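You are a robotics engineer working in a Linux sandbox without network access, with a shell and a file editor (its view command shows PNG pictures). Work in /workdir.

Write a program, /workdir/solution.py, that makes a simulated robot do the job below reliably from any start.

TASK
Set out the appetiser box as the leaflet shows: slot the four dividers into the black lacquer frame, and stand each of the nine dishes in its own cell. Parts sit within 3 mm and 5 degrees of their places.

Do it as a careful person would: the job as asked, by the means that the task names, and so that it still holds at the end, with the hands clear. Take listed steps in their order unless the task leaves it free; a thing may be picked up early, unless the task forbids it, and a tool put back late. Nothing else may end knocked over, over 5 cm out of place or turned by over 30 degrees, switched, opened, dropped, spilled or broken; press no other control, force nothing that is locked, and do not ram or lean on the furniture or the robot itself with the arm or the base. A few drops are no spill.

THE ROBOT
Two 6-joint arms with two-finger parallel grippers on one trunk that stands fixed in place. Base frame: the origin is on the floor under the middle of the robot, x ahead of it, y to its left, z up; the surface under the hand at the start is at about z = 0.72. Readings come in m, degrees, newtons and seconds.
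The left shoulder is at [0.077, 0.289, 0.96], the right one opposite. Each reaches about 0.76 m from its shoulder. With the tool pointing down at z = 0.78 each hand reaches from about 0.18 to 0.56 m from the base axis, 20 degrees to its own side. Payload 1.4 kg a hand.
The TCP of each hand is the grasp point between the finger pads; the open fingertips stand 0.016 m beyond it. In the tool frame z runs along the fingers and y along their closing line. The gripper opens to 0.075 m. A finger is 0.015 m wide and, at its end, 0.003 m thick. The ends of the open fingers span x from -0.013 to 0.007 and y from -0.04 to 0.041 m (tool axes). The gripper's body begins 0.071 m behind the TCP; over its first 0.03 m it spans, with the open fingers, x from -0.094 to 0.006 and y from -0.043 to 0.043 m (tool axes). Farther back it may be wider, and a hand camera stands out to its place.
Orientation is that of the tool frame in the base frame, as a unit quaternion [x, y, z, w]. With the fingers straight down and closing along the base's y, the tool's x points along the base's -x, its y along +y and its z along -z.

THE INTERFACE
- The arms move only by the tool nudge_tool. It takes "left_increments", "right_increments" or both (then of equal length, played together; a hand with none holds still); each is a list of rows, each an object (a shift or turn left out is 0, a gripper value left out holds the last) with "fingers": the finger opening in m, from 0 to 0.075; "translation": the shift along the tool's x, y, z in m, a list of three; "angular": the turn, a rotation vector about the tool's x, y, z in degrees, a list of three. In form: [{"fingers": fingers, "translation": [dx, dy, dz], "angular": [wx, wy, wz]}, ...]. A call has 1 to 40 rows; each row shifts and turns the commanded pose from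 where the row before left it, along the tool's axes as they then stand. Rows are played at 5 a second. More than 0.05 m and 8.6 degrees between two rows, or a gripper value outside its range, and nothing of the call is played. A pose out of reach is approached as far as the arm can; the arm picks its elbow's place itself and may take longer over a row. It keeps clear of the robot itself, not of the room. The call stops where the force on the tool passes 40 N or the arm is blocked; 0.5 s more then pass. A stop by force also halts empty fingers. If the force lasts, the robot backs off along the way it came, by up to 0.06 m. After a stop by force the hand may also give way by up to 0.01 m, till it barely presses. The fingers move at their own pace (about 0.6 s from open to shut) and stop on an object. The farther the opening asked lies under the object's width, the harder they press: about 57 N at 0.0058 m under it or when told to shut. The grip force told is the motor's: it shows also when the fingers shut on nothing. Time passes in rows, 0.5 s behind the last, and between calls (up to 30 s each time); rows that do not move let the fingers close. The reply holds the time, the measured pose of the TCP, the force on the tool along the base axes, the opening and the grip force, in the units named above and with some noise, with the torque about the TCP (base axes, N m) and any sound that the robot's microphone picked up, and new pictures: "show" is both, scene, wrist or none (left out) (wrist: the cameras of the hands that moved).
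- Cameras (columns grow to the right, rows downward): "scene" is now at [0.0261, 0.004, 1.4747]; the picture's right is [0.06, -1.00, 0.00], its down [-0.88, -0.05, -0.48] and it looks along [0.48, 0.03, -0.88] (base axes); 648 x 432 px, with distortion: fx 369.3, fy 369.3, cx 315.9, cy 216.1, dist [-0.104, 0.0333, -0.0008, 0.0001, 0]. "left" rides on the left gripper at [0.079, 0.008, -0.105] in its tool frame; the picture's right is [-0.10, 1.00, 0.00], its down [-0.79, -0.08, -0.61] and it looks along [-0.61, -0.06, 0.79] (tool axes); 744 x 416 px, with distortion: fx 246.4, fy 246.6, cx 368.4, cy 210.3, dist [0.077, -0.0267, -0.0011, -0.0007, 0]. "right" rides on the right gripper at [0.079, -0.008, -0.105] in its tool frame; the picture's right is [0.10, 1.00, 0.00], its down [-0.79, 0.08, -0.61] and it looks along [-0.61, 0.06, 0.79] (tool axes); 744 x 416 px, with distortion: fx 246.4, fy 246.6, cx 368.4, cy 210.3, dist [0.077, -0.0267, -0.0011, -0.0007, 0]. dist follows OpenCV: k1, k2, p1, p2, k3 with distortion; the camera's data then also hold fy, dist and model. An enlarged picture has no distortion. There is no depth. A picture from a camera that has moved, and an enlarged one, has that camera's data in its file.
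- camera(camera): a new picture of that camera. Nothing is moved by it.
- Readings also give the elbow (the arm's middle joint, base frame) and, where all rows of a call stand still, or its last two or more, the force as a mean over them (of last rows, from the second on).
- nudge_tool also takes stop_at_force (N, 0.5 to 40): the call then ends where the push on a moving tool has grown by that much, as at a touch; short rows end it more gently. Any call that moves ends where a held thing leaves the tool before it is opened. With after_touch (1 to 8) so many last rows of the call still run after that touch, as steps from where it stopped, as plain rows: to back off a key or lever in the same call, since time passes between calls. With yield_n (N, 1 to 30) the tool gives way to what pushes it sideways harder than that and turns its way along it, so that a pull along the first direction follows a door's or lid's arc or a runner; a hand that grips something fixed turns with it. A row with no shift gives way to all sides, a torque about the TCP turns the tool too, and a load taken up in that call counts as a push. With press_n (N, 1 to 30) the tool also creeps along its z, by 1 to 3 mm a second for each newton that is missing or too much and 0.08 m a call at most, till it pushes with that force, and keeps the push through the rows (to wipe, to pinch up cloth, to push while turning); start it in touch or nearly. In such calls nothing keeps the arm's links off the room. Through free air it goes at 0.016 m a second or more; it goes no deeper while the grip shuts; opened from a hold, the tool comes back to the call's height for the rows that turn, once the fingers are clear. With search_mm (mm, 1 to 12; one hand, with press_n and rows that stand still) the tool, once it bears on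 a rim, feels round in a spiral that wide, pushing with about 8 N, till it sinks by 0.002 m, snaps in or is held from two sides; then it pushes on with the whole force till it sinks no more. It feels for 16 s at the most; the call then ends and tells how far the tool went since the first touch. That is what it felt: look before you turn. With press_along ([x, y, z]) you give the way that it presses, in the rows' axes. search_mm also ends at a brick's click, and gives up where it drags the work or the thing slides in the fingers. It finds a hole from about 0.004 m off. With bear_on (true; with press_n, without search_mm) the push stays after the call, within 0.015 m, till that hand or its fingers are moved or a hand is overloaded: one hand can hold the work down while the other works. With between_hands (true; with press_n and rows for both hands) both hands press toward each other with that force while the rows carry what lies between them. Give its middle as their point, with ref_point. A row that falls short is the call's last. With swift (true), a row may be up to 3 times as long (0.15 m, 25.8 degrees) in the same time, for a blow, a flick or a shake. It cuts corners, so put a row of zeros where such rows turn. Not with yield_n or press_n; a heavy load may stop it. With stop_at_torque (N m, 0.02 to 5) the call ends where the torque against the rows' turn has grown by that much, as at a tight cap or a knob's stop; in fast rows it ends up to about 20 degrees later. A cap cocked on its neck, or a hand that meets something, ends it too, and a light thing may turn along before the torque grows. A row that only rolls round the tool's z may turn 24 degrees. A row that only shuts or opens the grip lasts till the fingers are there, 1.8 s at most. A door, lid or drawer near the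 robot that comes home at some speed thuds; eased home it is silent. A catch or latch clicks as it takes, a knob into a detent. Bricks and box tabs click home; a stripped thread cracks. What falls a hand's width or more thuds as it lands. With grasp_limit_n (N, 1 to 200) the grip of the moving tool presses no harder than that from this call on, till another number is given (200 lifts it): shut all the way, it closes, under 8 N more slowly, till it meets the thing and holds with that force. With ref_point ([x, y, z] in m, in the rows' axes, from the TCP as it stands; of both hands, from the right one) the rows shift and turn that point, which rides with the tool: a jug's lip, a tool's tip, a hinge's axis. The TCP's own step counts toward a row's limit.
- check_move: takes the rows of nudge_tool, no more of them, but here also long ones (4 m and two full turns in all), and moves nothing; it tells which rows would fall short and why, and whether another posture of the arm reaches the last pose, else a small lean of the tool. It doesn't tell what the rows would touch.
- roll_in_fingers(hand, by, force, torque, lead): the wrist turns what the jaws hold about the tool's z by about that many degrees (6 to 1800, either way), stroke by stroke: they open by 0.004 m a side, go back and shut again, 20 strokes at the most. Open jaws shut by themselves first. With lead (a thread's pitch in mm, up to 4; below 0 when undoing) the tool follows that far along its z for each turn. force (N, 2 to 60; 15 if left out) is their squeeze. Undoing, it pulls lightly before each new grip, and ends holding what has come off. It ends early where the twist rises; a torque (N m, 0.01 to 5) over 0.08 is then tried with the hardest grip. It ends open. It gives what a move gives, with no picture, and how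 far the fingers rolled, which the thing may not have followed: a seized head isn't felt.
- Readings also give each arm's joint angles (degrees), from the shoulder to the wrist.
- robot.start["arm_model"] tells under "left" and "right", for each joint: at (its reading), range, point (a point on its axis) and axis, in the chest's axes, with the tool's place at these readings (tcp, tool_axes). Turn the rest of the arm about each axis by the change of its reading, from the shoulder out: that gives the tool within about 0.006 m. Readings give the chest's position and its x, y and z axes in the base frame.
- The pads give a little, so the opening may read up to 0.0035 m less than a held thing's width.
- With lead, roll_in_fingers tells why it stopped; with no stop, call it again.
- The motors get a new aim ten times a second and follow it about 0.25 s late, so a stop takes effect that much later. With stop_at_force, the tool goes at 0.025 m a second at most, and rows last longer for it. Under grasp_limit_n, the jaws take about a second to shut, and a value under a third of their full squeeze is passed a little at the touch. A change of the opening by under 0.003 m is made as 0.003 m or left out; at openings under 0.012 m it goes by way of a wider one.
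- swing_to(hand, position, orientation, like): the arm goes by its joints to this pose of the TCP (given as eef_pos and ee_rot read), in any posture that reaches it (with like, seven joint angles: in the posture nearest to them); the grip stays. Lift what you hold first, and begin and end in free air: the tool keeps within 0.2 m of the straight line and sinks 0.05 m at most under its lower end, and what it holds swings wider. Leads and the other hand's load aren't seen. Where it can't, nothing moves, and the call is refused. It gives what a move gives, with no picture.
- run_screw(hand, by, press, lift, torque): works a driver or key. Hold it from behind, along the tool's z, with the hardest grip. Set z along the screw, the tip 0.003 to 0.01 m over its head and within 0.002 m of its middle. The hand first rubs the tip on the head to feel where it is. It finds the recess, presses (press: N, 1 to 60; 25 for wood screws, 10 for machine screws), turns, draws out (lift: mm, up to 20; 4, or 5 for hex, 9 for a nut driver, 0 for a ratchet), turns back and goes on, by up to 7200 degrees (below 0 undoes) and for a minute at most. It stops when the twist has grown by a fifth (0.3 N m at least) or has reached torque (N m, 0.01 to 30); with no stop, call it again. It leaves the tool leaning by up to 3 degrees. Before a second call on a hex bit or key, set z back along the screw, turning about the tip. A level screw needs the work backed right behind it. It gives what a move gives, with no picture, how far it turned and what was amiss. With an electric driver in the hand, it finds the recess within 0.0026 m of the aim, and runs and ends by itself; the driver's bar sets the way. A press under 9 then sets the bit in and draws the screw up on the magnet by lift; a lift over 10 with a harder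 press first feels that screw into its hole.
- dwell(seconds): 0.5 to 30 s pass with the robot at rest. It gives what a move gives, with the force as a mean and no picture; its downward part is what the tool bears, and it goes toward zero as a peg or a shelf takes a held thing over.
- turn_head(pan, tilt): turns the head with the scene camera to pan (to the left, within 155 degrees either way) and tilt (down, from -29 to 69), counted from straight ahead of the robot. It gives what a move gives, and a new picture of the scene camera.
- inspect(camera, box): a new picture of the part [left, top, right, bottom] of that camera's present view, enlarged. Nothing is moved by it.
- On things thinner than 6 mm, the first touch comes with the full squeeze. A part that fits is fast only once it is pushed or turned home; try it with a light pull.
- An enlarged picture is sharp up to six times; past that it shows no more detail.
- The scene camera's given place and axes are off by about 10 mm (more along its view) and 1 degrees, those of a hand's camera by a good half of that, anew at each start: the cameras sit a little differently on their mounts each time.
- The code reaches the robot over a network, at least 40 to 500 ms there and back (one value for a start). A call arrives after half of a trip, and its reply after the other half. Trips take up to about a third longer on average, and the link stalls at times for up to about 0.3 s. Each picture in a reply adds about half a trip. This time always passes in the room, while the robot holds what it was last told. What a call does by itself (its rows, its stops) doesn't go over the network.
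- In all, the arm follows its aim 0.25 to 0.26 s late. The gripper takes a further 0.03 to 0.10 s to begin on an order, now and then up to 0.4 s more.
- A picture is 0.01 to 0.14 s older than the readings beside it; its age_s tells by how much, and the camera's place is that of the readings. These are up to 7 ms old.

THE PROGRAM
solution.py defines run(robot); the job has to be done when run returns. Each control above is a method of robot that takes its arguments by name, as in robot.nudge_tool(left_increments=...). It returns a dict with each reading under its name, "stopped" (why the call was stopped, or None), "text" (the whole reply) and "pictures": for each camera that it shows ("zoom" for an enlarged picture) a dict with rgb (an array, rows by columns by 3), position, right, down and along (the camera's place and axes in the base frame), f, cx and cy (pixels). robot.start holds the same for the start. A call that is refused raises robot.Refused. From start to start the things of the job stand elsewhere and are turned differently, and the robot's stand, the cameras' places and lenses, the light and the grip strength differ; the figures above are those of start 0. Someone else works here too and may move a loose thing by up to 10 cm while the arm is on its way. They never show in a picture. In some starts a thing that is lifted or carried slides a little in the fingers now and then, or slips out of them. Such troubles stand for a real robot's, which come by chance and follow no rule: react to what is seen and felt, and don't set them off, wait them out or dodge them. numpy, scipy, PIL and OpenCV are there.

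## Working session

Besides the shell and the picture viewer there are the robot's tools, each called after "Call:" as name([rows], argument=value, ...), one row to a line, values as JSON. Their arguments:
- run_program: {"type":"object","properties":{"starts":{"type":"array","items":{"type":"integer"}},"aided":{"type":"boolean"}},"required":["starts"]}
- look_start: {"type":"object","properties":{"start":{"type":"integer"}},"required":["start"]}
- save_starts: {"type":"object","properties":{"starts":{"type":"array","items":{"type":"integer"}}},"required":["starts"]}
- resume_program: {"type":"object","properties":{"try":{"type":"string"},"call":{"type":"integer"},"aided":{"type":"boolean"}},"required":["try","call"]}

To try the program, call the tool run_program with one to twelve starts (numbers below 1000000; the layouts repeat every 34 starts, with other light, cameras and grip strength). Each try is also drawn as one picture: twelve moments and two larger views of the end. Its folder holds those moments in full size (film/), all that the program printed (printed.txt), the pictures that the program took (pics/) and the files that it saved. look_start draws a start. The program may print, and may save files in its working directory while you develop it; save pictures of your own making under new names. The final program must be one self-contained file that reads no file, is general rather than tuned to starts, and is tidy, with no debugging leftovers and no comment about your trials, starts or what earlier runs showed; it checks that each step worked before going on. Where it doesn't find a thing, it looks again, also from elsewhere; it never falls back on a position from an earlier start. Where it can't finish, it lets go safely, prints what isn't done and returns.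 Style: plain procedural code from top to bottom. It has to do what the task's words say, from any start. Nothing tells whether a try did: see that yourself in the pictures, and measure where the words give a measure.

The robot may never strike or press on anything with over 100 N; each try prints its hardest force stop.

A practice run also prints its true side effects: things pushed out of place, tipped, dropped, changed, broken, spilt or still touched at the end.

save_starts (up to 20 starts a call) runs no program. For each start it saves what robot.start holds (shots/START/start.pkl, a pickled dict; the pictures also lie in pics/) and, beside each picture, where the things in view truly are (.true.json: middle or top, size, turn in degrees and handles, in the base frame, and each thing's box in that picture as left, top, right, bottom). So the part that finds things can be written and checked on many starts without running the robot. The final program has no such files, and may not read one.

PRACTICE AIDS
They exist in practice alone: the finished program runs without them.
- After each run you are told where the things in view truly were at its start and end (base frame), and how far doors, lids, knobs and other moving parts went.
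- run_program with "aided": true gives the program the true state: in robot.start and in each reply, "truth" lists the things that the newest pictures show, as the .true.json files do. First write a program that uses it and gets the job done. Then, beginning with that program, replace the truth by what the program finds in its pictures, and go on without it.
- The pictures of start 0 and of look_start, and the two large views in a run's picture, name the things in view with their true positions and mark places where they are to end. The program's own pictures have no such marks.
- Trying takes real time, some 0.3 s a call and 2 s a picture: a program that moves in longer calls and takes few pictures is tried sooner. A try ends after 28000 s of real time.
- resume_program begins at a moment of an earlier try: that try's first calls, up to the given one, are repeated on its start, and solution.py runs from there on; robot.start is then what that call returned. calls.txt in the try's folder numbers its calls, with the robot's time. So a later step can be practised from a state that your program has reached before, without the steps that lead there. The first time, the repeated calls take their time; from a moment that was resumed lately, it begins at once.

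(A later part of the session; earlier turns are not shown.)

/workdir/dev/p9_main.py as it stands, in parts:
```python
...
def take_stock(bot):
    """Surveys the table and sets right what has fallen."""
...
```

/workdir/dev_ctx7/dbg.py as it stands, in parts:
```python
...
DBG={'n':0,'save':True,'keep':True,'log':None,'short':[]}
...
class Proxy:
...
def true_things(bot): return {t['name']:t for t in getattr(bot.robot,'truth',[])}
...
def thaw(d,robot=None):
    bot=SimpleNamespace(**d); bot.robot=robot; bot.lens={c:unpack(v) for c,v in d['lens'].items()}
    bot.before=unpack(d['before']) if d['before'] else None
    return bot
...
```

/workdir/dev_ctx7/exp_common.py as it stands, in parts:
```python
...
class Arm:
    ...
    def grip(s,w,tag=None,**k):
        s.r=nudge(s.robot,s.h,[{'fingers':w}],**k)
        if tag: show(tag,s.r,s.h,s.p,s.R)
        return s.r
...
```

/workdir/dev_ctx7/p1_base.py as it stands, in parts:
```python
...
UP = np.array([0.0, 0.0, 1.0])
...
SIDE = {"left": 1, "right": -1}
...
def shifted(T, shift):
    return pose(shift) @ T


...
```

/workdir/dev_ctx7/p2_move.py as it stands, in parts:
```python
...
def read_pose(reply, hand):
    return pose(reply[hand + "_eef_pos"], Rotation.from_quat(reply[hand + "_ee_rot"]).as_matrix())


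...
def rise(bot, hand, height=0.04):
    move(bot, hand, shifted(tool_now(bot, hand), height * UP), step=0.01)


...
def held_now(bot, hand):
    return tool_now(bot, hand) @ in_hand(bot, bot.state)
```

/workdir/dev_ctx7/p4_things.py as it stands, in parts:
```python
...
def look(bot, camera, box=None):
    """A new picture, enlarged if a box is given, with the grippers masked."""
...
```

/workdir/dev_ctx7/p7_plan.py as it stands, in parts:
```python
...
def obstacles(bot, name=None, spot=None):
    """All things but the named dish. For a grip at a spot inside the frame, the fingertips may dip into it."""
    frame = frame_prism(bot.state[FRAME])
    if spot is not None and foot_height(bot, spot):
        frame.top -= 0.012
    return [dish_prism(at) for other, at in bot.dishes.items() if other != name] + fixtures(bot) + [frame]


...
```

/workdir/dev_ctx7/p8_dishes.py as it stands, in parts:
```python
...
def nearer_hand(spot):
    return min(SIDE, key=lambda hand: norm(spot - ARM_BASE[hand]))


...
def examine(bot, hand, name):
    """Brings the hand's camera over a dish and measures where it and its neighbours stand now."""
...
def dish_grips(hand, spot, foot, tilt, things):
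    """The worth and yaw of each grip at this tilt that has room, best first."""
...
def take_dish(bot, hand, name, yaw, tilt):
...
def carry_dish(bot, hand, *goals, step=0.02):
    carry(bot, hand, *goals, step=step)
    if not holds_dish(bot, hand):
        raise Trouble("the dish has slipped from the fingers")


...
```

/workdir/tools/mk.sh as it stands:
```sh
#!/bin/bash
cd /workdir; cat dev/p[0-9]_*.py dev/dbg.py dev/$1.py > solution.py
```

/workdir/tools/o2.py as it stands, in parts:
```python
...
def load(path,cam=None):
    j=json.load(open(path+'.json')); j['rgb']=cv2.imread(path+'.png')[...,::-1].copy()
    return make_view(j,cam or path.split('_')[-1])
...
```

Call:
run_program(starts=[112,133,204,205,206,207,208,209,210,211], aided=true)

```text
start 112: the program ran to its end; ended at 807 s after 586 calls; force stops 0; side effects: none; picture: runs/040_start112/film.png
truly, at the start (base frame, m): lacquer frame middle [0.491, 0.019, 0.735], turned -98.0 degrees; red divider middle [0.39, 0.348, 0.735], turned 0.0 degrees; pale divider middle [0.39, 0.296, 0.735], turned 0.0 degrees; red divider middle [0.39, 0.244, 0.735], turned 0.0 degrees; pale divider middle [0.39, 0.192, 0.735], turned 0.0 degrees; edamame dish middle [0.343, -0.28, 0.742], turned -52.0 degrees; tofu dish middle [0.223, -0.144, 0.742], turned -98.0 degrees; pumpkin dish middle [0.245, -0.24, 0.742], turned 69.0 degrees; black bean dish middle [0.431, -0.299, 0.742], turned 168.0 degrees; radish dish middle [0.363, -0.404, 0.742], turned -48.0 degrees; roe dish middle [0.541, -0.373, 0.742], turned 125.0 degrees; omelette dish middle [0.233, -0.379, 0.742], turned -63.0 degrees; cucumber dish middle [0.277, 0.058, 0.742], turned 137.0 degrees; plum dish middle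 [0.434, -0.166, 0.742], turned -101.0 degrees
truly, at the end (base frame, m): lacquer frame middle [0.398, 0.001, 0.735], turned -90.0 degrees; red divider middle [0.361, 0.001, 0.739], turned -90.0 degrees; pale divider middle [0.398, 0.038, 0.739], turned 0.0 degrees; red divider middle [0.435, 0.001, 0.739], turned -90.0 degrees; pale divider middle [0.398, -0.036, 0.739], turned 0.0 degrees; edamame dish middle [0.472, 0.074, 0.75], turned -42.0 degrees; tofu dish middle [0.472, 0.0, 0.75], turned -18.0 degrees; pumpkin dish middle [0.471, -0.073, 0.75], turned 1.0 degrees; black bean dish middle [0.398, 0.074, 0.75], turned -143.0 degrees; radish dish middle [0.399, 0.001, 0.75], turned 15.0 degrees; roe dish middle [0.398, -0.073, 0.75], turned 169.0 degrees; omelette dish middle [0.324, 0.075, 0.75], turned -129.0 degrees; cucumber dish middle [0.325, 0.001, 0.75], turned 136.0 degrees; plum dish middle [0.325, -0.072, 0.75], turned -78.0 degrees; sushi boat leaflet middle [0.38, 0.791, 0.873], turned 180.0 degrees; lantern leaflet middle [0.33, -0.811, 0.873], turned 0.0 degrees
The four dividers are in and the nine dishes stand in their cells.

start 133: the program ran to its end; ended at 848 s after 618 calls; force stops 0; side effects: none; picture: runs/040_start133/film.png
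truly, at the start (base frame, m): lacquer frame middle [0.431, 0.113, 0.735], turned -84.0 degrees; red divider middle [0.39, 0.448, 0.735], turned 0.0 degrees; pale divider middle [0.39, 0.396, 0.735], turned 0.0 degrees; red divider middle [0.39, 0.344, 0.735], turned 0.0 degrees; pale divider middle [0.39, 0.292, 0.735], turned 0.0 degrees; edamame dish middle [0.232, -0.356, 0.742], turned -41.0 degrees; tofu dish middle [0.47, -0.347, 0.742], turned -117.0 degrees; pumpkin dish middle [0.358, -0.241, 0.742], turned 111.0 degrees; black bean dish middle [0.427, -0.081, 0.742], turned -111.0 degrees; radish dish middle [0.337, -0.138, 0.742], turned 16.0 degrees; roe dish middle [0.547, -0.087, 0.742], turned 22.0 degrees; omelette dish middle [0.456, -0.246, 0.742], turned 33.0 degrees; cucumber dish middle [0.557, -0.195, 0.742], turned 179.0 degrees; plum dish middle [0.238, -0.036, 0.742], turned -44.0 degrees; appetiser leaflet middle [0.731, 0.058, 0.853], turned -87.0 degrees
truly, at the end (base frame, m): lacquer frame middle [0.417, -0.029, 0.735], turned -91.0 degrees; red divider middle [0.38, -0.028, 0.739], turned -91.0 degrees; pale divider middle [0.417, 0.009, 0.739], turned -1.0 degrees; red divider middle [0.453, -0.029, 0.739], turned -91.0 degrees; pale divider middle [0.416, -0.065, 0.739], turned -1.0 degrees; edamame dish middle [0.489, 0.044, 0.75], turned -53.0 degrees; tofu dish middle [0.489, -0.027, 0.75], turned -75.0 degrees; pumpkin dish middle [0.49, -0.102, 0.75], turned 125.0 degrees; black bean dish middle [0.418, 0.045, 0.75], turned -98.0 degrees; radish dish middle [0.417, -0.028, 0.75], turned 24.0 degrees; roe dish middle [0.416, -0.102, 0.75], turned 27.0 degrees; omelette dish middle [0.345, 0.047, 0.75], turned 78.0 degrees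; cucumber dish middle [0.344, -0.027, 0.75], turned -147.0 degrees; plum dish middle [0.343, -0.101, 0.75], turned -65.0 degrees; lantern leaflet middle [0.33, -0.711, 0.873], turned 0.0 degrees
The four dividers are in and the nine dishes stand in their cells.

start 204: the program ran to its end; ended at 2607 s after 1400 calls; force stops 0; side effects: hb dish brown broken; picture: runs/040_start204/film.png
truly, at the start (base frame, m): lacquer frame middle [0.568, 0.118, 0.735], turned -61.0 degrees; red divider middle [0.44, 0.448, 0.735], turned 0.0 degrees; pale divider middle [0.44, 0.396, 0.735], turned 0.0 degrees; red divider middle [0.44, 0.344, 0.735], turned 0.0 degrees; pale divider middle [0.44, 0.292, 0.735], turned 0.0 degrees; edamame dish middle [0.352, 0.022, 0.742], turned 22.0 degrees; tofu dish middle [0.521, -0.239, 0.742], turned 68.0 degrees; pumpkin dish middle [0.528, -0.114, 0.742], turned 108.0 degrees; black bean dish middle [0.702, -0.133, 0.742], turned -114.0 degrees; radish dish middle [0.349, -0.197, 0.742], turned 91.0 degrees; roe dish middle [0.553, -0.362, 0.742], turned -81.0 degrees; omelette dish middle [0.36, 0.1, 0.742], turned 174.0 degrees; cucumber dish middle [0.264, -0.071, 0.742], turned 132.0 degrees; plum dish middle [0.419, -0.106, 0.742], turned 139.0 degrees
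truly, at the end (base frame, m): lacquer frame middle [0.443, -0.024, 0.735], turned -89.0 degrees; red divider middle [0.406, -0.025, 0.739], turned -89.0 degrees; pale divider middle [0.442, 0.012, 0.739], turned 1.0 degrees; red divider middle [0.479, -0.024, 0.739], turned -89.0 degrees; pale divider middle [0.443, -0.061, 0.739], turned 1.0 degrees; edamame dish middle [0.516, 0.049, 0.75], turned 37.0 degrees; tofu dish middle [0.516, -0.024, 0.75], turned 91.0 degrees; pumpkin dish middle [0.517, -0.097, 0.75], turned 110.0 degrees; black bean dish middle [0.441, 0.049, 0.75], turned -76.0 degrees; radish dish middle [0.443, -0.025, 0.75], turned 107.0 degrees; roe dish middle [0.444, -0.098, 0.75], turned -49.0 degrees; omelette dish middle [11.183, -5.318, -60.002], turned 138.0 degrees; cucumber dish middle [0.264, -0.071, 0.742], turned 132.0 degrees; plum dish middle [0.396, -0.324, 0.742], turned 106.0 degrees; lantern leaflet middle [0.38, -0.711, 0.873], turned 0.0 degrees
Setback: stopped in row 10 (left hand): the held thing left the tool; the comma
Setback: a fallen dish is not to be found
Setback: a fallen dish is not to be found
Setback: a fallen dish is not to be found
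Setback: a fallen dish is not to be found
Setback: a fallen dish is not to be found
Setback: a fallen dish is not to be found
Setback: a fallen dish is not to be found
Setback: a fallen dish is not to be found
Setback: a fallen dish is not to be found
Setback: a fallen dish is not to be found
Setback: a fallen dish is not to be found
Setback: a fallen dish is not to be found
Setback: a fallen dish is not to be found
Setback: a fallen dish is not to be found
Not done: the omelette dish, the cucumber dish, the plum dish

start 205: the program ran to its end; ended at 1161 s after 685 calls; force stops 0; side effects: none; picture: runs/040_start205/film.png
truly, at the start (base frame, m): lacquer frame middle [0.523, 0.086, 0.735], turned -88.0 degrees; red divider middle [0.44, 0.398, 0.735], turned 0.0 degrees; pale divider middle [0.44, 0.346, 0.735], turned 0.0 degrees; red divider middle [0.44, 0.294, 0.735], turned 0.0 degrees; pale divider middle [0.44, 0.242, 0.735], turned 0.0 degrees; edamame dish middle [0.355, -0.204, 0.742], turned -170.0 degrees; tofu dish middle [0.502, -0.107, 0.742], turned -43.0 degrees; pumpkin dish middle [0.262, -0.279, 0.742], turned 180.0 degrees; black bean dish middle [0.383, -0.301, 0.742], turned 89.0 degrees; radish dish middle [0.273, 0.121, 0.742], turned -146.0 degrees; roe dish middle [0.659, -0.328, 0.742], turned 44.0 degrees; omelette dish middle [0.277, -0.029, 0.742], turned 149.0 degrees; cucumber dish middle [0.275, -0.204, 0.742], turned 78.0 degrees; plum dish middle [0.535, -0.461, 0.742], turned -143.0 degrees; lantern leaflet middle [0.38, -0.761, 0.873], turned 0.0 degrees
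truly, at the end (base frame, m): lacquer frame middle [0.366, -0.017, 0.735], turned -89.0 degrees; red divider middle [0.329, -0.018, 0.739], turned -89.0 degrees; pale divider middle [0.366, 0.02, 0.739], turned 1.0 degrees; red divider middle [0.403, -0.016, 0.739], turned -88.0 degrees; pale divider middle [0.367, -0.053, 0.739], turned 1.0 degrees; edamame dish middle [0.438, 0.058, 0.75], turned -144.0 degrees; tofu dish middle [0.439, -0.016, 0.75], turned 82.0 degrees; pumpkin dish middle [0.442, -0.089, 0.75], turned 154.0 degrees; black bean dish middle [0.364, 0.057, 0.75], turned 138.0 degrees; radish dish middle [0.367, -0.017, 0.75], turned -151.0 degrees; roe dish middle [0.369, -0.09, 0.75], turned 81.0 degrees; omelette dish middle [0.292, 0.055, 0.75], turned 157.0 degrees; cucumber dish middle [0.293, -0.019, 0.75], turned 85.0 degrees; plum dish middle [0.295, -0.092, 0.75], turned -84.0 degrees; lantern leaflet middle [0.38, -0.761, 0.873], turned 0.0 degrees
Setback: the edamame dish does not stand in its cell
Setback: the tofu dish does not stand in its cell
The four dividers are in and the nine dishes stand in their cells.

start 206: the program ran to its end; ended at 781 s after 534 calls; force stops 0; side effects: none; picture: runs/040_start206/film.png
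truly, at the start (base frame, m): lacquer frame middle [0.45, -0.031, 0.735], turned -86.0 degrees; red divider middle [0.39, 0.298, 0.735], turned 0.0 degrees; pale divider middle [0.39, 0.246, 0.735], turned 0.0 degrees; red divider middle [0.39, 0.194, 0.735], turned 0.0 degrees; pale divider middle [0.39, 0.142, 0.735], turned 0.0 degrees; edamame dish middle [0.608, -0.342, 0.742], turned 167.0 degrees; tofu dish middle [0.505, -0.355, 0.742], turned 154.0 degrees; pumpkin dish middle [0.486, -0.21, 0.742], turned 71.0 degrees; black bean dish middle [0.386, -0.283, 0.742], turned 103.0 degrees; radish dish middle [0.342, -0.37, 0.742], turned 106.0 degrees; roe dish middle [0.247, -0.154, 0.742], turned 110.0 degrees; omelette dish middle [0.231, -0.393, 0.742], turned 145.0 degrees; cucumber dish middle [0.257, -0.299, 0.742], turned -105.0 degrees; plum dish middle [0.336, -0.498, 0.742], turned -51.0 degrees
truly, at the end (base frame, m): lacquer frame middle [0.429, -0.04, 0.735], turned -91.0 degrees; red divider middle [0.392, -0.039, 0.739], turned -91.0 degrees; pale divider middle [0.429, -0.003, 0.739], turned -1.0 degrees; red divider middle [0.465, -0.041, 0.739], turned -91.0 degrees; pale divider middle [0.428, -0.077, 0.739], turned -1.0 degrees; edamame dish middle [0.504, 0.032, 0.75], turned -152.0 degrees; tofu dish middle [0.502, -0.042, 0.75], turned -168.0 degrees; pumpkin dish middle [0.5, -0.115, 0.75], turned 82.0 degrees; black bean dish middle [0.43, 0.033, 0.75], turned 143.0 degrees; radish dish middle [0.429, -0.041, 0.75], turned 156.0 degrees; roe dish middle [0.428, -0.113, 0.75], turned 69.0 degrees; omelette dish middle [0.357, 0.036, 0.75], turned -77.0 degrees; cucumber dish middle [0.356, -0.038, 0.75], turned -123.0 degrees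; plum dish middle [0.354, -0.112, 0.75], turned 18.0 degrees; sushi boat leaflet middle [0.38, 0.741, 0.873], turned 180.0 degrees
The four dividers are in and the nine dishes stand in their cells.

start 207: the program ran to its end; ended at 988 s after 568 calls; force stops 0; side effects: none; picture: runs/040_start207/film.png
truly, at the start (base frame, m): lacquer frame middle [0.356, 0.024, 0.735], turned -15.0 degrees; red divider middle [0.39, 0.348, 0.735], turned 0.0 degrees; pale divider middle [0.39, 0.296, 0.735], turned 0.0 degrees; red divider middle [0.39, 0.244, 0.735], turned 0.0 degrees; pale divider middle [0.39, 0.192, 0.735], turned 0.0 degrees; edamame dish middle [0.575, -0.078, 0.742], turned -57.0 degrees; tofu dish middle [0.676, -0.253, 0.742], turned 12.0 degrees; pumpkin dish middle [0.529, -0.478, 0.742], turned 59.0 degrees; black bean dish middle [0.39, -0.291, 0.742], turned 86.0 degrees; radish dish middle [0.28, -0.164, 0.742], turned -99.0 degrees; roe dish middle [0.471, -0.197, 0.742], turned -113.0 degrees; omelette dish middle [0.4, -0.428, 0.742], turned 102.0 degrees; cucumber dish middle [0.572, -0.301, 0.742], turned 122.0 degrees; plum dish middle [0.285, -0.364, 0.742], turned -103.0 degrees
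truly, at the end (base frame, m): lacquer frame middle [0.369, 0.007, 0.735], turned -3.0 degrees; red divider middle [0.332, 0.008, 0.739], turned -93.0 degrees; pale divider middle [0.37, 0.044, 0.739], turned -3.0 degrees; red divider middle [0.406, 0.005, 0.739], turned -92.0 degrees; pale divider middle [0.368, -0.03, 0.739], turned -3.0 degrees; edamame dish middle [0.446, 0.077, 0.75], turned -36.0 degrees; tofu dish middle [0.443, 0.003, 0.75], turned 60.0 degrees; pumpkin dish middle [0.439, -0.071, 0.75], turned 111.0 degrees; black bean dish middle [0.371, 0.08, 0.75], turned 134.0 degrees; radish dish middle [0.37, 0.007, 0.75], turned -86.0 degrees; roe dish middle [0.366, -0.066, 0.75], turned -89.0 degrees; omelette dish middle [0.299, 0.084, 0.75], turned 180.0 degrees; cucumber dish middle [0.296, 0.009, 0.75], turned 175.0 degrees; plum dish middle [0.293, -0.063, 0.75], turned -72.0 degrees; sushi boat leaflet middle [0.38, 0.791, 0.873], turned 180.0 degrees; lantern leaflet middle [0.33, -0.811, 0.873], turned 0.0 degrees
Setback: the tofu dish has gone from under the hand
The four dividers are in and the nine dishes stand in their cells.

start 208: the program ran to its end; ended at 815 s after 578 calls; force stops 0; side effects: none; picture: runs/040_start208/film.png
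truly, at the start (base frame, m): lacquer frame middle [0.551, -0.078, 0.735], turned -88.0 degrees; red divider middle [0.44, 0.298, 0.735], turned 0.0 degrees; pale divider middle [0.44, 0.246, 0.735], turned 0.0 degrees; red divider middle [0.44, 0.194, 0.735], turned 0.0 degrees; pale divider middle [0.44, 0.142, 0.735], turned 0.0 degrees; edamame dish middle [0.364, -0.541, 0.742], turned 144.0 degrees; tofu dish middle [0.501, -0.273, 0.742], turned 90.0 degrees; pumpkin dish middle [0.298, -0.121, 0.742], turned -85.0 degrees; black bean dish middle [0.606, -0.26, 0.742], turned -80.0 degrees; radish dish middle [0.354, -0.313, 0.742], turned -156.0 degrees; roe dish middle [0.304, -0.204, 0.742], turned -56.0 degrees; omelette dish middle [0.263, 0.033, 0.742], turned -136.0 degrees; cucumber dish middle [0.554, -0.458, 0.742], turned 117.0 degrees; plum dish middle [0.634, -0.341, 0.742], turned 64.0 degrees
truly, at the end (base frame, m): lacquer frame middle [0.383, -0.031, 0.735], turned -89.0 degrees; red divider middle [0.347, -0.031, 0.739], turned -89.0 degrees; pale divider middle [0.382, 0.006, 0.739], turned 1.0 degrees; red divider middle [0.42, -0.03, 0.739], turned -89.0 degrees; pale divider middle [0.384, -0.068, 0.739], turned 1.0 degrees; edamame dish middle [0.456, 0.045, 0.75], turned -135.0 degrees; tofu dish middle [0.457, -0.029, 0.75], turned 121.0 degrees; pumpkin dish middle [0.459, -0.103, 0.75], turned -91.0 degrees; black bean dish middle [0.382, 0.043, 0.75], turned -37.0 degrees; radish dish middle [0.384, -0.031, 0.75], turned -112.0 degrees; roe dish middle [0.385, -0.105, 0.75], turned -46.0 degrees; omelette dish middle [0.308, 0.041, 0.75], turned -130.0 degrees; cucumber dish middle [0.311, -0.032, 0.75], turned -178.0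 degrees; plum dish middle [0.311, -0.106, 0.75], turned 107.0 degrees; sushi boat leaflet middle [0.43, 0.741, 0.873], turned 180.0 degrees
Setback: the pumpkin dish has gone from under the hand
The four dividers are in and the nine dishes stand in their cells.

start 209: the program ran to its end; ended at 740 s after 558 calls; force stops 0; side effects: none; picture: runs/040_start209/film.png
truly, at the start (base frame, m): lacquer frame middle [0.624, 0.116, 0.735], turned -8.0 degrees; red divider middle [0.49, 0.448, 0.735], turned 0.0 degrees; pale divider middle [0.49, 0.396, 0.735], turned 0.0 degrees; red divider middle [0.49, 0.344, 0.735], turned 0.0 degrees; pale divider middle [0.49, 0.292, 0.735], turned 0.0 degrees; edamame dish middle [0.512, -0.155, 0.742], turned -163.0 degrees; tofu dish middle [0.452, -0.356, 0.742], turned 133.0 degrees; pumpkin dish middle [0.552, -0.304, 0.742], turned 16.0 degrees; black bean dish middle [0.45, -0.071, 0.742], turned 91.0 degrees; radish dish middle [0.338, -0.324, 0.742], turned 105.0 degrees; roe dish middle [0.411, -0.248, 0.742], turned -95.0 degrees; omelette dish middle [0.381, 0.011, 0.742], turned -10.0 degrees; cucumber dish middle [0.364, 0.129, 0.742], turned 116.0 degrees; plum dish middle [0.631, -0.082, 0.742], turned 78.0 degrees
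truly, at the end (base frame, m): lacquer frame middle [0.356, 0.006, 0.735], turned 2.0 degrees; red divider middle [0.32, 0.005, 0.739], turned -88.0 degrees; pale divider middle [0.355, 0.042, 0.739], turned 2.0 degrees; red divider middle [0.393, 0.007, 0.739], turned -88.0 degrees; pale divider middle [0.357, -0.031, 0.739], turned 1.0 degrees; edamame dish middle [0.428, 0.08, 0.75], turned -134.0 degrees; tofu dish middle [0.431, 0.008, 0.75], turned -177.0 degrees; pumpkin dish middle [0.432, -0.066, 0.75], turned 49.0 degrees; black bean dish middle [0.355, 0.08, 0.75], turned 113.0 degrees; radish dish middle [0.356, 0.005, 0.75], turned 156.0 degrees; roe dish middle [0.358, -0.068, 0.75], turned -64.0 degrees; omelette dish middle [0.281, 0.077, 0.75], turned -13.0 degrees; cucumber dish middle [0.284, 0.004, 0.75], turned 95.0 degrees; plum dish middle [0.285, -0.069, 0.75], turned 103.0 degrees; lantern leaflet middle [0.43, -0.711, 0.873], turned 0.0 degrees
Setback: the left hand fell short of its goal
The four dividers are in and the nine dishes stand in their cells.

start 210: the program ran to its end; ended at 863 s after 662 calls; force stops 0; side effects: none; picture: runs/040_start210/film.png
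truly, at the start (base frame, m): lacquer frame middle [0.571, -0.002, 0.735], turned 99.0 degrees; red divider middle [0.44, 0.348, 0.735], turned 0.0 degrees; pale divider middle [0.44, 0.296, 0.735], turned 0.0 degrees; red divider middle [0.44, 0.244, 0.735], turned 0.0 degrees; pale divider middle [0.44, 0.192, 0.735], turned 0.0 degrees; edamame dish middle [0.266, -0.212, 0.742], turned -47.0 degrees; tofu dish middle [0.702, -0.34, 0.742], turned -170.0 degrees; pumpkin dish middle [0.26, -0.129, 0.742], turned -80.0 degrees; black bean dish middle [0.316, -0.377, 0.742], turned 17.0 degrees; radish dish middle [0.345, -0.465, 0.742], turned -22.0 degrees; roe dish middle [0.658, -0.247, 0.742], turned -107.0 degrees; omelette dish middle [0.364, -0.023, 0.742], turned 159.0 degrees; cucumber dish middle [0.466, -0.21, 0.742], turned -34.0 degrees; plum dish middle [0.475, -0.373, 0.742], turned 115.0 degrees
truly, at the end (base frame, m): lacquer frame middle [0.432, -0.029, 0.735], turned 91.0 degrees; red divider middle [0.395, -0.029, 0.739], turned -89.0 degrees; pale divider middle [0.431, 0.009, 0.739], turned 1.0 degrees; red divider middle [0.469, -0.028, 0.739], turned -89.0 degrees; pale divider middle [0.433, -0.065, 0.739], turned 1.0 degrees; edamame dish middle [0.504, 0.047, 0.75], turned -9.0 degrees; tofu dish middle [0.505, -0.026, 0.75], turned -136.0 degrees; pumpkin dish middle [0.507, -0.1, 0.75], turned -107.0 degrees; black bean dish middle [0.43, 0.046, 0.75], turned 48.0 degrees; radish dish middle [0.433, -0.028, 0.75], turned 48.0 degrees; roe dish middle [0.433, -0.103, 0.75], turned -83.0 degrees; omelette dish middle [0.357, 0.044, 0.75], turned 166.0 degrees; cucumber dish middle [0.359, -0.031, 0.75], turned -3.0 degrees;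 plum dish middle [0.362, -0.104, 0.75], turned 160.0 degrees; lantern leaflet middle [0.38, -0.811, 0.873], turned 0.0 degrees; sushi boat leaflet middle [0.43, 0.791, 0.873], turned 180.0 degrees
Setback: the right hand fell short of its goal
Setback: stopped in row 5 (left hand): the held thing left the tool; the comman
Setback: stopped in row 6 (right hand): the held thing left the tool; the comma
Setback: the plum dish has gone from under the hand
The four dividers are in and the nine dishes stand in their cells.

start 211: the program ran to its end; ended at 862 s after 581 calls; force stops 0; side effects: none; picture: runs/040_start211/film.png
truly, at the start (base frame, m): lacquer frame middle [0.574, 0.001, 0.735], turned 175.0 degrees; red divider middle [0.44, 0.348, 0.735], turned 0.0 degrees; pale divider middle [0.44, 0.296, 0.735], turned 0.0 degrees; red divider middle [0.44, 0.244, 0.735], turned 0.0 degrees; pale divider middle [0.44, 0.192, 0.735], turned 0.0 degrees; edamame dish middle [0.406, -0.345, 0.742], turned -16.0 degrees; tofu dish middle [0.399, -0.463, 0.742], turned -32.0 degrees; pumpkin dish middle [0.275, -0.262, 0.742], turned 95.0 degrees; black bean dish middle [0.591, -0.381, 0.742], turned -96.0 degrees; radish dish middle [0.318, -0.166, 0.742], turned 13.0 degrees; roe dish middle [0.502, -0.327, 0.742], turned -96.0 degrees; omelette dish middle [0.659, -0.243, 0.742], turned 30.0 degrees; cucumber dish middle [0.299, 0.011, 0.742], turned -58.0 degrees; plum dish middle [0.407, -0.223, 0.742], turned -173.0 degrees
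truly, at the end (base frame, m): lacquer frame middle [0.381, 0.007, 0.735], turned 179.0 degrees; red divider middle [0.344, 0.009, 0.739], turned -91.0 degrees; pale divider middle [0.381, 0.044, 0.739], turned -1.0 degrees; red divider middle [0.418, 0.006, 0.739], turned -91.0 degrees; pale divider middle [0.381, -0.029, 0.739], turned -1.0 degrees; edamame dish middle [0.457, 0.078, 0.75], turned 33.0 degrees; tofu dish middle [0.455, 0.005, 0.75], turned 31.0 degrees; pumpkin dish middle [0.452, -0.067, 0.75], turned 77.0 degrees; black bean dish middle [0.383, 0.08, 0.75], turned -39.0 degrees; radish dish middle [0.381, 0.008, 0.75], turned 30.0 degrees; roe dish middle [0.38, -0.066, 0.75], turned -57.0 degrees; omelette dish middle [0.31, 0.083, 0.75], turned 81.0 degrees; cucumber dish middle [0.308, 0.009, 0.75], turned -58.0 degrees; plum dish middle [0.306, -0.064, 0.75], turned -144.0 degrees; sushi boat leaflet middle [0.43, 0.791, 0.873], turned 180.0 degrees; lantern leaflet middle [0.38, -0.811, 0.873], turned 0.0 degrees
Setback: the left hand fell short of its goal
The four dividers are in and the nine dishes stand in their cells.
```

```bash
cd /workdir; python3 tools/sum.py 040 | cut -c1-520; grep -n "held thing left" -B12 runs/040_start204/log.txt | head -30 | cut -c1-250
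```

```text
112 F a F R: A(-1,2,0) . h =2 R: A(-1,0,0) . h =2 P: A(-2,1,4) . h =0 P: A(0,2,0) . h =1 eda+ tof++++ pum+ bla+ rad+ roe+ ome+ cuc+ plu+ eda+ eda+ !The four dividers are in and the nine dishes! | head max 1.5
133 F a F a F a F R: A(-1,-1,-0) . h =3 R: A(1,-4,-0) . h =2 P: A(-0,-1,0) . h =0 P: A(-1,-0,0) . h =1 eda a eda+++ tof++++ pum++++ bla+ rad+ roe+ ome++ cuc++ plu+ !The four dividers are in and the nine dishes! | head max 2.0
204 F a F a F a F a F R: A(-0,1,0) . h =2 R: A(-12,-1,0) . t h h =1 P: A(-2,-1,1) . h =0 P: A(-2,-0,1) . h h =0 eda+ tof+ pum+ bla a bla+ rad+ roe+ ome <#506 carry_dish row 10 (left hand): the held thing left the tool; th> !stopped in row 10 (left hand): the ! !a fallen dish is not to be found! !a fallen dish is not to be found! !a fallen dish is not to be found! !a fallen dish is not to be found! !a fallen dish is not to be found! !a fallen dish is not to be found! !a fallen dish is not to be found! !a fallen dish
205 F a F a F a F R: A(-1,-3,-1) . h =2 R: A(-0,-2,-0) . h =3 P: A(-0,-1,-0) . h =1 P: A(0,0,-0) . h =1 eda+ !the edamame dish does not stand in ! eda+ tof !the tofu dish does not stand in its! tof+ pum+ bla++ rad+ roe a roe+ ome++ cuc+ plu+ !The four dividers are in and the nine dishes! | head max 1.3
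206 F R: A(1,-1,0) . h =2 R: A(1,2,1) . h =1 P: A(0,0,0) . h =-0 P: A(-13,1,-1) . h h =-1 eda+++++ eda++ tof+ pum+ bla+ rad+ roe+ ome+ cuc+ plu+ !The four dividers are in and the nine dishes! | head max 1.4
207 F R: A(-2,1,1) . h =3 R: A(-1,0,0) . h =4 P: A(-0,-0,-0) . h =1 P: A(-1,2,0) . h =1 eda++ tof a tof !the tofu dish has gone from under t! tof+ pum++ bla++ bla+ rad+ roe+ ome++ cuc+ plu++ !The four dividers are in and the nine dishes! | head max 1.2
208 F a !the pumpkin dish has gone from unde! F a F a F R: A(-2,1,0) . h =2 R: A(-2,1,1) . h =3 P: A(-1,1,0) . h =1 P: A(0,2,0) . h =0 eda+++ tof+ pum+ bla++ rad+ roe+ ome++ cuc++++ plu++ !The four dividers are in and the nine dishes! | head max 1.3
209 F a F a F a F <#114 grip left hand out of reach, approached as far as the arm> !the left hand fell short of its goa! R: A(1,-3,-0) . h =2 R: A(-1,-1,0) . h =2 P: A(1,1,1) . h =0 P: A(-1,2,1) . h =0 eda+ tof+ pum+ bla+ rad+ roe+ ome+ cuc+ plu a plu+ !The four dividers are in and the nine dishes! | head max 1.2
210 F a F <#72 grip right hand out of reach, approached as far as the ar> !the right hand fell short of its go! R: <#95 take_bar row 5 (left hand): the held thing left the tool; the> !stopped in row 5 (left hand): the h! R: A(-0,0,0) . h =2 R: A(2,9,2) . h =2 P: A(-0,0,0) . h h h =1 P: A(-0,2,1) . h =0 eda++++ tof a tof++++ pum+ bla+ rad++ roe+ ome <#508 carry_dish row 6 (right hand): the held thing left the tool; th> !stopped in row 6 (right hand): the ! ome+ cuc+ plu !the plum dish has gone from under t! plu+ !Th
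211 F a F <#72 grip left hand out of reach, approached as far as the arm> !the left hand fell short of its goa! R: A(-1,0,-0) . h =3 R: A(-1,-1,3) . h =3 P: A(-1,-1,0) . h =0 P: A(-0,3,0) . h =1 eda+ tof+ pum+ pum++++ bla+++ rad+ roe+ ome a ome++ cuc+ plu+ !The four dividers are in and the nine dishes! | head max 1.2
791-   set omelette left namespace(spot=array([0.3597, 0.0496]), tilt=0, take_yaw=43.131559584627965, put_yaw=-39.87737177390317)
792-      #500 915.1s l ['take_dish', 'move_dish'] 4 p=[0.3145, 0.5248, 0.7906] w=0.0701 g=0.0 F=[0.6, -0.2, 0.2]  
793-        lag [ 0.22 -0.6   0.45]
794-   [184] standing_dish_l found=110 share=0.92 surprise=1.1/1.1
795-      #502 917.7s l ['take_dish', 'move_dish'] 4 p=[0.3138, 0.5248, 0.7636] w=0.0701 g=0.0 F=[0.2, 0.0, 1.2]  
796-        lag [-0.39 -0.48  1.23]
797-   [185] standing_dish_l found=114 share=0.95 surprise=0.8/0.8
798-   close [-0.51 -0.48 41.4   0.    0.05 -0.44]
799-      #504 920.6s l ['grip', 'close_on_dish'] 1 p=[0.3139, 0.5258, 0.7628] w=0.0508 g=26.2 F=[0.1, 0.2, -0.5]  
800-        lag [-0.29  0.52  0.43]
801-      #505 922.2s l ['carry_dish', 'bring_dish'] 3 p=[0.3132, 0.525, 0.7708] w=0.0508 g=26.4 F=[0.8, 0.4, -1.9]  
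802-        lag [-0.58 -0.71 -2.07]
803:      #506 925.5s l ['carry_dish', 'bring_dish'] 31 p=[0.3227, 0.4252, 0.833] w=0.0226 g=0.0 F=[-0.9, -0.2, -0.8] STOP stopped in row 10 (left hand): the held thing left the tool; the commanded pose is now the measured one TEXT heard: crash
804-        lag [-41.74 390.41  35.7 ]
805:PRINT Setback: stopped in row 10 (left hand): the held thing left the tool; the commanded pose is now the measured one
```

```bash
cd /workdir; grep -n "aside omelette" -A22 runs/040_start204/log.txt | grep -v "lag" | head -24 | cut -c1-230; ls runs/040_start204/film | head -20
```

```text
123:   aside omelette left namespace(spot=array([0.3 , 0.52]), tilt=0, take_yaw=-34.40216550354892, put_yaw=42.51044707800096)
124-      #91 153.5s l ['take_dish', 'move_dish'] 4 p=[0.355, 0.0911, 0.7909] w=0.0701 g=0.0 F=[-0.6, -0.3, -0.3]  
126-   [19] standing_dish_l found=110 share=0.92 surprise=0.2/0.2
127-      #93 156.4s l ['take_dish', 'move_dish'] 5 p=[0.3542, 0.0909, 0.7622] w=0.0701 g=0.0 F=[-1.4, 0.0, 0.6]  
129-   [20] standing_dish_l found=114 share=0.95 surprise=0.3/0.3
130-   close [ 0.01  0.12 41.02 -0.   -0.03 -0.07]
131-      #95 159.2s l ['grip', 'close_on_dish'] 1 p=[0.354, 0.0908, 0.7623] w=0.0508 g=25.9 F=[0.3, -0.7, 1.1]  
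133-      #96 160.8s l ['carry_dish', 'bring_dish'] 3 p=[0.3534, 0.0914, 0.7708] w=0.0508 g=26.2 F=[0.5, -0.2, -1.8]  
135-      #97 167.3s l ['carry_dish', 'bring_dish'] 28 p=[0.3139, 0.5247, 0.7888] w=0.0508 g=25.7 F=[0.4, 0.4, -0.1]  
137-      #98 170.3s l ['carry_dish', 'stand_dish'] 10 p=[0.3133, 0.5248, 0.763] w=0.0508 g=25.9 F=[-0.8, -0.1, 9.6]  
139-      #99 171.6s l ['grip', 'stand_dish'] 1 p=[0.3129, 0.5235, 0.76] w=0.0698 g=0.0 F=[-1.5, -1.1, 0.9]  
141-      #100 173.6s l ['rise', 'put_on_spot'] 5 p=[0.3122, 0.5236, 0.7988] w=0.0698 g=0.1 F=[-0.2, -0.1, -1.5]  
143-      #101 175.0s l ['travel', 'park'] 2 p=[0.3114, 0.5234, 0.8299] w=0.0698 g=0.0 F=[1.8, 0.6, -2.6]  
145-      #102 177.2s l ['travel', 'park'] 6 p=[0.2328, 0.4495, 0.9987] w=0.0747 g=0.1 F=[-0.7, -0.5, -0.8]  
00_0s.png
01_138s.png
02_463s.png
03_741s.png
04_1119s.png
05_1366s.png
06_1652s.png
07_1888s.png
08_2123s.png
09_2240s.png
10_2363s.png
11_2607s.png
```

View /workdir/runs/040_start204/film.png

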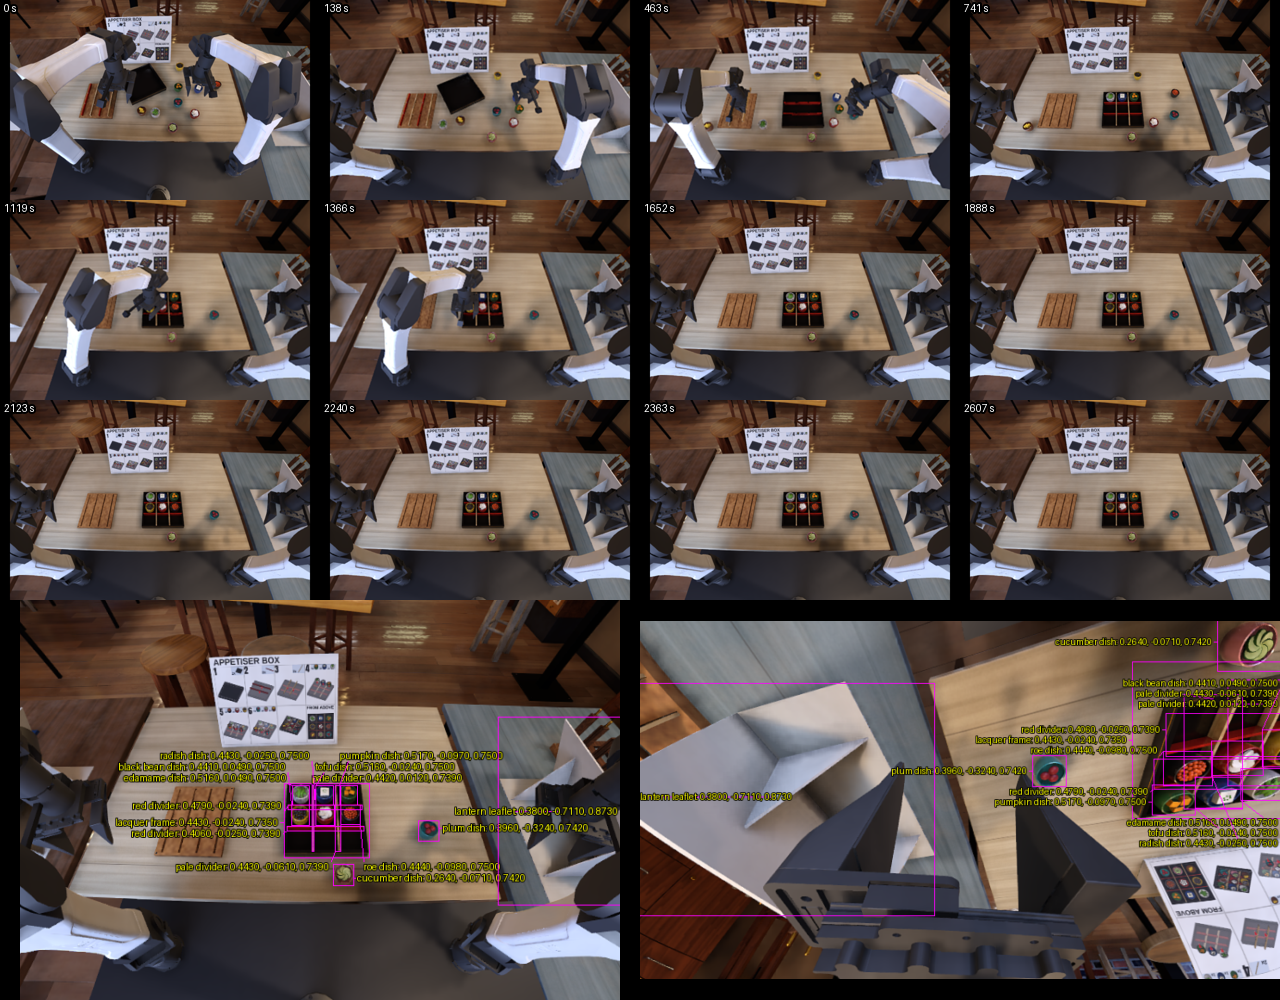

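```bash
cd /workdir && grep -H -o "#[0-9]* [0-9.]*s . \[[^]]*\] [0-9]* p=\[[^]]*\].*\(held thing left\|heard\).*" runs/0[234]*/log.txt | sed -e 's/runs.//; s/.log.txt//; s/STOP stopped in//; s/: the held thing left the tool; the commanded pose is now the measured one/ LEFT/; s/ w=[^F]*F=\[[^]]*\]//' | grep -v "heard: click" | cut -c1-190 | head -60
```

```text
024_start36:#124 244.2s l ['take_bar', 'set_bar'] 8 p=[0.328, 0.1383, 0.8046]  row 7 (left hand) LEFT TEXT left joints allow a turn about the tool's z of: [150.0, -90.0] stopped in row 7 (le
025_start102:#1162 1947.8s l ['carry_dish', 'bring_dish'] 3 p=[0.5144, 0.0448, 0.8369]  row 3 (left hand) LEFT 
025_start102:#1865 3041.7s r ['carry_dish', 'bring_dish'] 13 p=[0.5268, -0.186, 0.8292]  row 4 (right hand) LEFT 
025_start106:#50 65.0s r ['carry_dish', 'bring_dish'] 12 p=[0.3029, -0.128, 0.8341]  row 4 (right hand) LEFT 
025_start109:#373 667.3s r ['carry_dish', 'bring_dish'] 20 p=[0.5817, -0.3566, 0.827]  row 4 (right hand) LEFT 
025_start115:#69 90.1s r ['carry_dish', 'bring_dish'] 12 p=[0.4455, -0.2291, 0.8309]  row 9 (right hand) LEFT 
025_start115:#255 421.7s l ['travel', 'park'] 20 p=[0.3604, 0.1873, 0.8777]  row 6 (left hand) LEFT 
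027_start115:#668 939.9s r ['carry_dish', 'bring_dish'] 16 p=[0.4878, -0.1591, 0.8321]  row 6 (right hand) LEFT 
027_start116:#72 100.0s r ['carry_dish', 'bring_dish'] 15 p=[0.4111, -0.2407, 0.8346]  row 11 (right hand) LEFT 
034_start106:#356 541.0s r ['carry_dish', 'bring_dish'] 26 p=[0.5884, -0.24, 0.8326]  row 6 (right hand) LEFT 
034_start116:#215 357.0s l ['take_bar', 'set_bar'] 8 p=[0.3301, 0.236, 0.8033]  row 7 (left hand) LEFT 
034_start116:#482 719.1s r ['carry_dish', 'bring_dish'] 14 p=[0.4291, -0.0713, 0.8362]  row 12 (right hand) LEFT 
034_start121:#214 392.8s l ['take_bar', 'set_bar'] 8 p=[0.4805, 0.3972, 0.8166]  row 8 (left hand) LEFT 
037_start106:#72 632.9s r ['rescue_dish', 'take_stock'] 17 p=[0.5234, -0.2614, 0.8181]  row 5 (right hand) LEFT 
040_start204:#506 925.5s l ['carry_dish', 'bring_dish'] 31 p=[0.3227, 0.4252, 0.833]  row 10 (left hand) LEFT TEXT heard: crash
040_start210:#95 130.8s l ['take_bar', 'set_bar'] 8 p=[0.3799, 0.2449, 0.7827]  row 5 (left hand) LEFT 
040_start210:#508 711.5s r ['carry_dish', 'bring_dish'] 21 p=[0.393, -0.2042, 0.8336]  row 6 (right hand) LEFT 
```

```bash
cd /workdir && grep -n "drop\|heard\|TRUTH" runs/039_start106/log.txt | cut -c1-330 | head -12; grep -n "bench\|'run'" runs/039_start106/log.txt | cut -c1-250 | head; sed -n 803,812p runs/040_start204/log.txt | cut -c1-900; cat runs/040_start204/calls.txt | sed -n 505,509p | cut -c1-250
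```

```text
118:PRINT drop radish ([0.305, -0.042, 0.75], 0)
119:TRUTH [('lacquer frame', [0.384, -0.032, 0.735], -89.0, 0), ('red divider', [0.347, -0.032, 0.739], -89.0, 0), ('pale divider', [0.384, 0.005, 0.739], 1.0, 0), ('red divider', [0.421, -0.031, 0.739], -89.0, 0), ('pale divider', [0.385, -0.069, 0.739], 1.0, 0), ('edamame dish', [0.457, 0.042, 0.75], -135.0, 0), ('tofu dish', 
144:TRUTH [('lacquer frame', [0.384, -0.032, 0.735], -89.0, 0), ('red divider', [0.347, -0.032, 0.739], -89.0, 0), ('pale divider', [0.384, 0.005, 0.739], 1.0, 0), ('red divider', [0.421, -0.031, 0.739], -89.0, 0), ('pale divider', [0.385, -0.069, 0.739], 1.0, 0), ('edamame dish', [0.457, 0.042, 0.75], -135.0, 0), ('tofu dish', 
166:PRINT drop omelette ([-0.062, 0.529, 0.027], 62)
167:TRUTH [('lacquer frame', [0.384, -0.032, 0.735], -89.0, 0), ('red divider', [0.347, -0.032, 0.739], -89.0, 0), ('pale divider', [0.384, 0.005, 0.739], 1.0, 0), ('red divider', [0.421, -0.031, 0.739], -89.0, 0), ('pale divider', [0.385, -0.069, 0.739], 1.0, 0), ('edamame dish', [0.457, 0.042, 0.75], -135.0, 0), ('tofu dish', 
230:TRUTH [('lacquer frame', [0.385, -0.039, 0.735], -87.0, 0), ('red divider', [0.348, -0.04, 0.739], -87.0, 0), ('pale divider', [0.384, -0.002, 0.739], 3.0, 0), ('red divider', [0.422, -0.037, 0.739], -87.0, 0), ('pale divider', [0.387, -0.076, 0.739], 3.0, 0), ('edamame dish', [0.456, 0.038, 0.75], -134.0, 0), ('tofu dish', 
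285:TRUTH [('lacquer frame', [0.385, -0.039, 0.735], -87.0, 0), ('red divider', [0.349, -0.042, 0.739], -87.0, 0), ('pale divider', [0.384, -0.003, 0.739], 3.0, 0), ('red divider', [0.422, -0.037, 0.739], -87.0, 0), ('pale divider', [0.387, -0.076, 0.739], 3.0, 0), ('edamame dish', [0.456, 0.037, 0.75], -134.0, 0), ('tofu dish',
374:TRUTH [('lacquer frame', [0.385, -0.039, 0.735], -87.0, 0), ('red divider', [0.349, -0.042, 0.739], -87.0, 0), ('pale divider', [0.384, -0.003, 0.739], 3.0, 0), ('red divider', [0.422, -0.037, 0.739], -87.0, 0), ('pale divider', [0.387, -0.076, 0.739], 3.0, 0), ('edamame dish', [0.456, 0.037, 0.75], -134.0, 0), ('tofu dish',
3:      #2 548.2s l ['back_off', 'run'] 1 p=[0.2222, 0.4512, 1.006] w=0.075 g=0.1 F=[0.1, -0.3, 0.1]  
7:      #4 550.0s r ['back_off', 'run'] 1 p=[0.5883, -0.2406, 0.8328] w=0.024 g=0.0 F=[-0.4, 0.7, 0.2]  
102:      #87 655.3s r ['take_dish', 'run'] 18 p=[0.347, -0.3179, 0.8308] w=0.0698 g=0.0 F=[-1.1, 0.7, 1.4]  
105:      #89 657.9s r ['take_dish', 'run'] 9 p=[0.348, -0.3209, 0.7671] w=0.0698 g=0.1 F=[-0.7, 1.1, 1.4]  
110:      #92 664.3s r ['run', '<module>'] 19 p=[0.2845, 0.0205, 0.8371] w=0.0505 g=26.5 F=[-1.8, -2.8, -0.8]  
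112:      #93 665.3s r ['grip', 'run'] 1 p=[0.2854, 0.0193, 0.8386] w=0.0745 g=0.1 F=[-1.4, -2.6, 0.3]  
150:      #122 709.5s l ['take_dish', 'run'] 15 p=[0.3831, 0.3773, 0.8239] w=0.07 g=0.1 F=[-1.0, -0.1, 0.4]  
153:      #124 712.1s l ['take_dish', 'run'] 9 p=[0.3834, 0.376, 0.758] w=0.07 g=0.1 F=[-1.1, 0.0, 2.5]  
158:      #127 720.1s l ['run', '<module>'] 29 p=[0.3244, 0.0964, 0.8316] w=0.0505 g=26.0 F=[-2.1, 1.1, -0.4]  
160:      #128 721.1s l ['grip', 'run'] 1 p=[0.3235, 0.0969, 0.8318] w=0.0745 g=0.1 F=[-2.1, 1.8, 0.4]  
      #506 925.5s l ['carry_dish', 'bring_dish'] 31 p=[0.3227, 0.4252, 0.833] w=0.0226 g=0.0 F=[-0.9, -0.2, -0.8] STOP stopped in row 10 (left hand): the held thing left the tool; the commanded pose is now the measured one TEXT heard: crash
        lag [-41.74 390.41  35.7 ]
PRINT Setback: stopped in row 10 (left hand): the held thing left the tool; the commanded pose is now the measured one
TRUTH [('lacquer frame', [0.443, -0.024, 0.735], -89.0, 0), ('red divider', [0.406, -0.025, 0.739], -89.0, 0), ('pale divider', [0.442, 0.012, 0.739], 1.0, 0), ('red divider', [0.479, -0.024, 0.739], -89.0, 0), ('pale divider', [0.443, -0.061, 0.739], 1.0, 0), ('edamame dish', [0.516, 0.049, 0.75], 37.0, 0), ('tofu dish', [0.516, -0.024, 0.75], 91.0, 0), ('pumpkin dish', [0.517, -0.097, 0.75], 110.0, 0), ('black bean dish', [0.441, 0.049, 0.75], -76.0, 0), ('radish dish', [0.443, -0.025, 0.75], 107.0, 0), ('roe dish', [0.444, -0.098, 0.75], -49.0, 0), ('omelette dish', [11.183, -5.318, -60.002], 138.0, 95), ('cucumber dish', [0.264, -0.071, 0.742], 132.0, 0), ('plum dish', [0.396, -0.324, 0.742], 106.0, 0), ('lantern leaflet', [0.38, -0.711, 0.873], 0.0, 0)]
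CASE 506
      #507 926.9s l ['grip', 'back_off'] 1 p=[0.323, 0.4252, 0.8333] w=0.0335 g=0.1 F=[0.1, -0.4, -0.5]  
        lag [0.3 0.  0.3]
      #508 928.1s l ['back_off', 'run'] 1 p=[0.323, 0.4252, 0.8333] w=0.0335 g=0.0 F=[-0.1, 0.8, 0.2]  
        lag [-0.04  0.02 -0.03]
      #509 929.4s r ['grip', 'back_off'] 1 p=[0.2239, -0.4552, 0.9991] w=0.075 g=0.1 F=[-1.3, -0.2, -0.6]  
505 922.2 s nudge_tool
506 925.5 s nudge_tool
507 926.9 s nudge_tool
508 928.1 s nudge_tool
509 929.4 s nudge_tool
```

```bash
cd /workdir && ls runs/039_start106 | grep -v "^d[0-9]\|^f[0-9]\|^case\|^bot" ; sed -n 158,168p runs/039_start106/log.txt | cut -c1-200; grep -c "heard" runs/*/log.txt | grep -v ":0"; grep -h -o "heard: [a-z ,]*" runs/*/log.txt runs/*/printed.txt | sort | uniq -c
```

```text
calls.txt
film
film.png
log.txt
pics
printed.txt
solution.py
      #127 720.1s l ['run', '<module>'] 29 p=[0.3244, 0.0964, 0.8316] w=0.0505 g=26.0 F=[-2.1, 1.1, -0.4]  
        lag [ 2.65 -0.34 -0.94]
      #128 721.1s l ['grip', 'run'] 1 p=[0.3235, 0.0969, 0.8318] w=0.0745 g=0.1 F=[-2.1, 1.8, 0.4]  
        lag [ 1.75  0.16 -0.74]
      #130 724.5s l ['travel', 'park'] 1 p=[0.3232, 0.0971, 0.8314] w=0.0745 g=0.1 F=[-2.1, 0.8, 0.6]  
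        lag [-0.29  0.15 -0.36]
      #131 728.0s l ['travel', 'park'] 15 p=[0.2253, 0.4509, 1.0027] w=0.0745 g=0.0 F=[0.5, 0.1, 1.0]  
        lag [ 0.8  -0.92  1.27]
PRINT drop omelette ([-0.062, 0.529, 0.027], 62)
TRUTH [('lacquer frame', [0.384, -0.032, 0.735], -89.0, 0), ('red divider', [0.347, -0.032, 0.739], -89.0, 0), ('pale divider', [0.384, 0.005, 0.739], 1.0, 0), ('red divider', [0.421, -0.031, 0.739], 
   [13] frame_s found=958 share=0.70 surprise=0.5/0.5
runs/040_start204/log.txt:1
      1 heard: crash
```

```bash
cd /workdir && cat > dev/e19.py <<'EOF'
def run(robot):
    DBG['log']=open('log.txt','w'); DBG['save']=False; proxy=Proxy(robot)
    bot=thaw(pickle.load(open('/workdir/runs/040_start204/bot506.pkl','rb')),proxy); bot.reply=robot.start
    bot.command={h:read_pose(robot.start,h) for h in SIDE}; bot.fallen=set()
    hand='left'; rise(bot,hand,-0.011); grip(bot,hand,0.07); rise(bot,hand,0.06)
    take_stock(bot)
    for name,heights in (('plum',(0.04,0.05,0.06,0.07,0.07,0.07,0.08,0.09,0.1,0.12,0.14,0.17,0.2)),):
        for h in heights:
            hand=nearer_hand(bot.dishes[name]); examine(bot,hand,name); spot=bot.dishes[name]
            take_dish(bot,hand,name,dish_grips(hand,spot,0,0,obstacles(bot,name))[0][1],0)
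            try:
                carry_dish(bot,hand,shifted(held_now(bot,hand),h*UP),step=0.03); grip(bot,hand,0.075); t=bot.reply['text']
            except Trouble as e: t='SLIP '+bot.reply['text']
            t+=proxy.dwell(seconds=1)['text']
            look(bot,hand); tt=true_things(bot).get(name+' dish')
            print(h,[l for l in t.split('\n') if 'heard' in l or 'SLIP' in l],tt and (tt['centre'],tt['tilt']))
            if 'crash' in t: break
            bot.dishes.pop(name); bot.fallen.add(name); take_stock(bot)
EOF
bash tools/mk.sh e19
```

```text
(no output)
```

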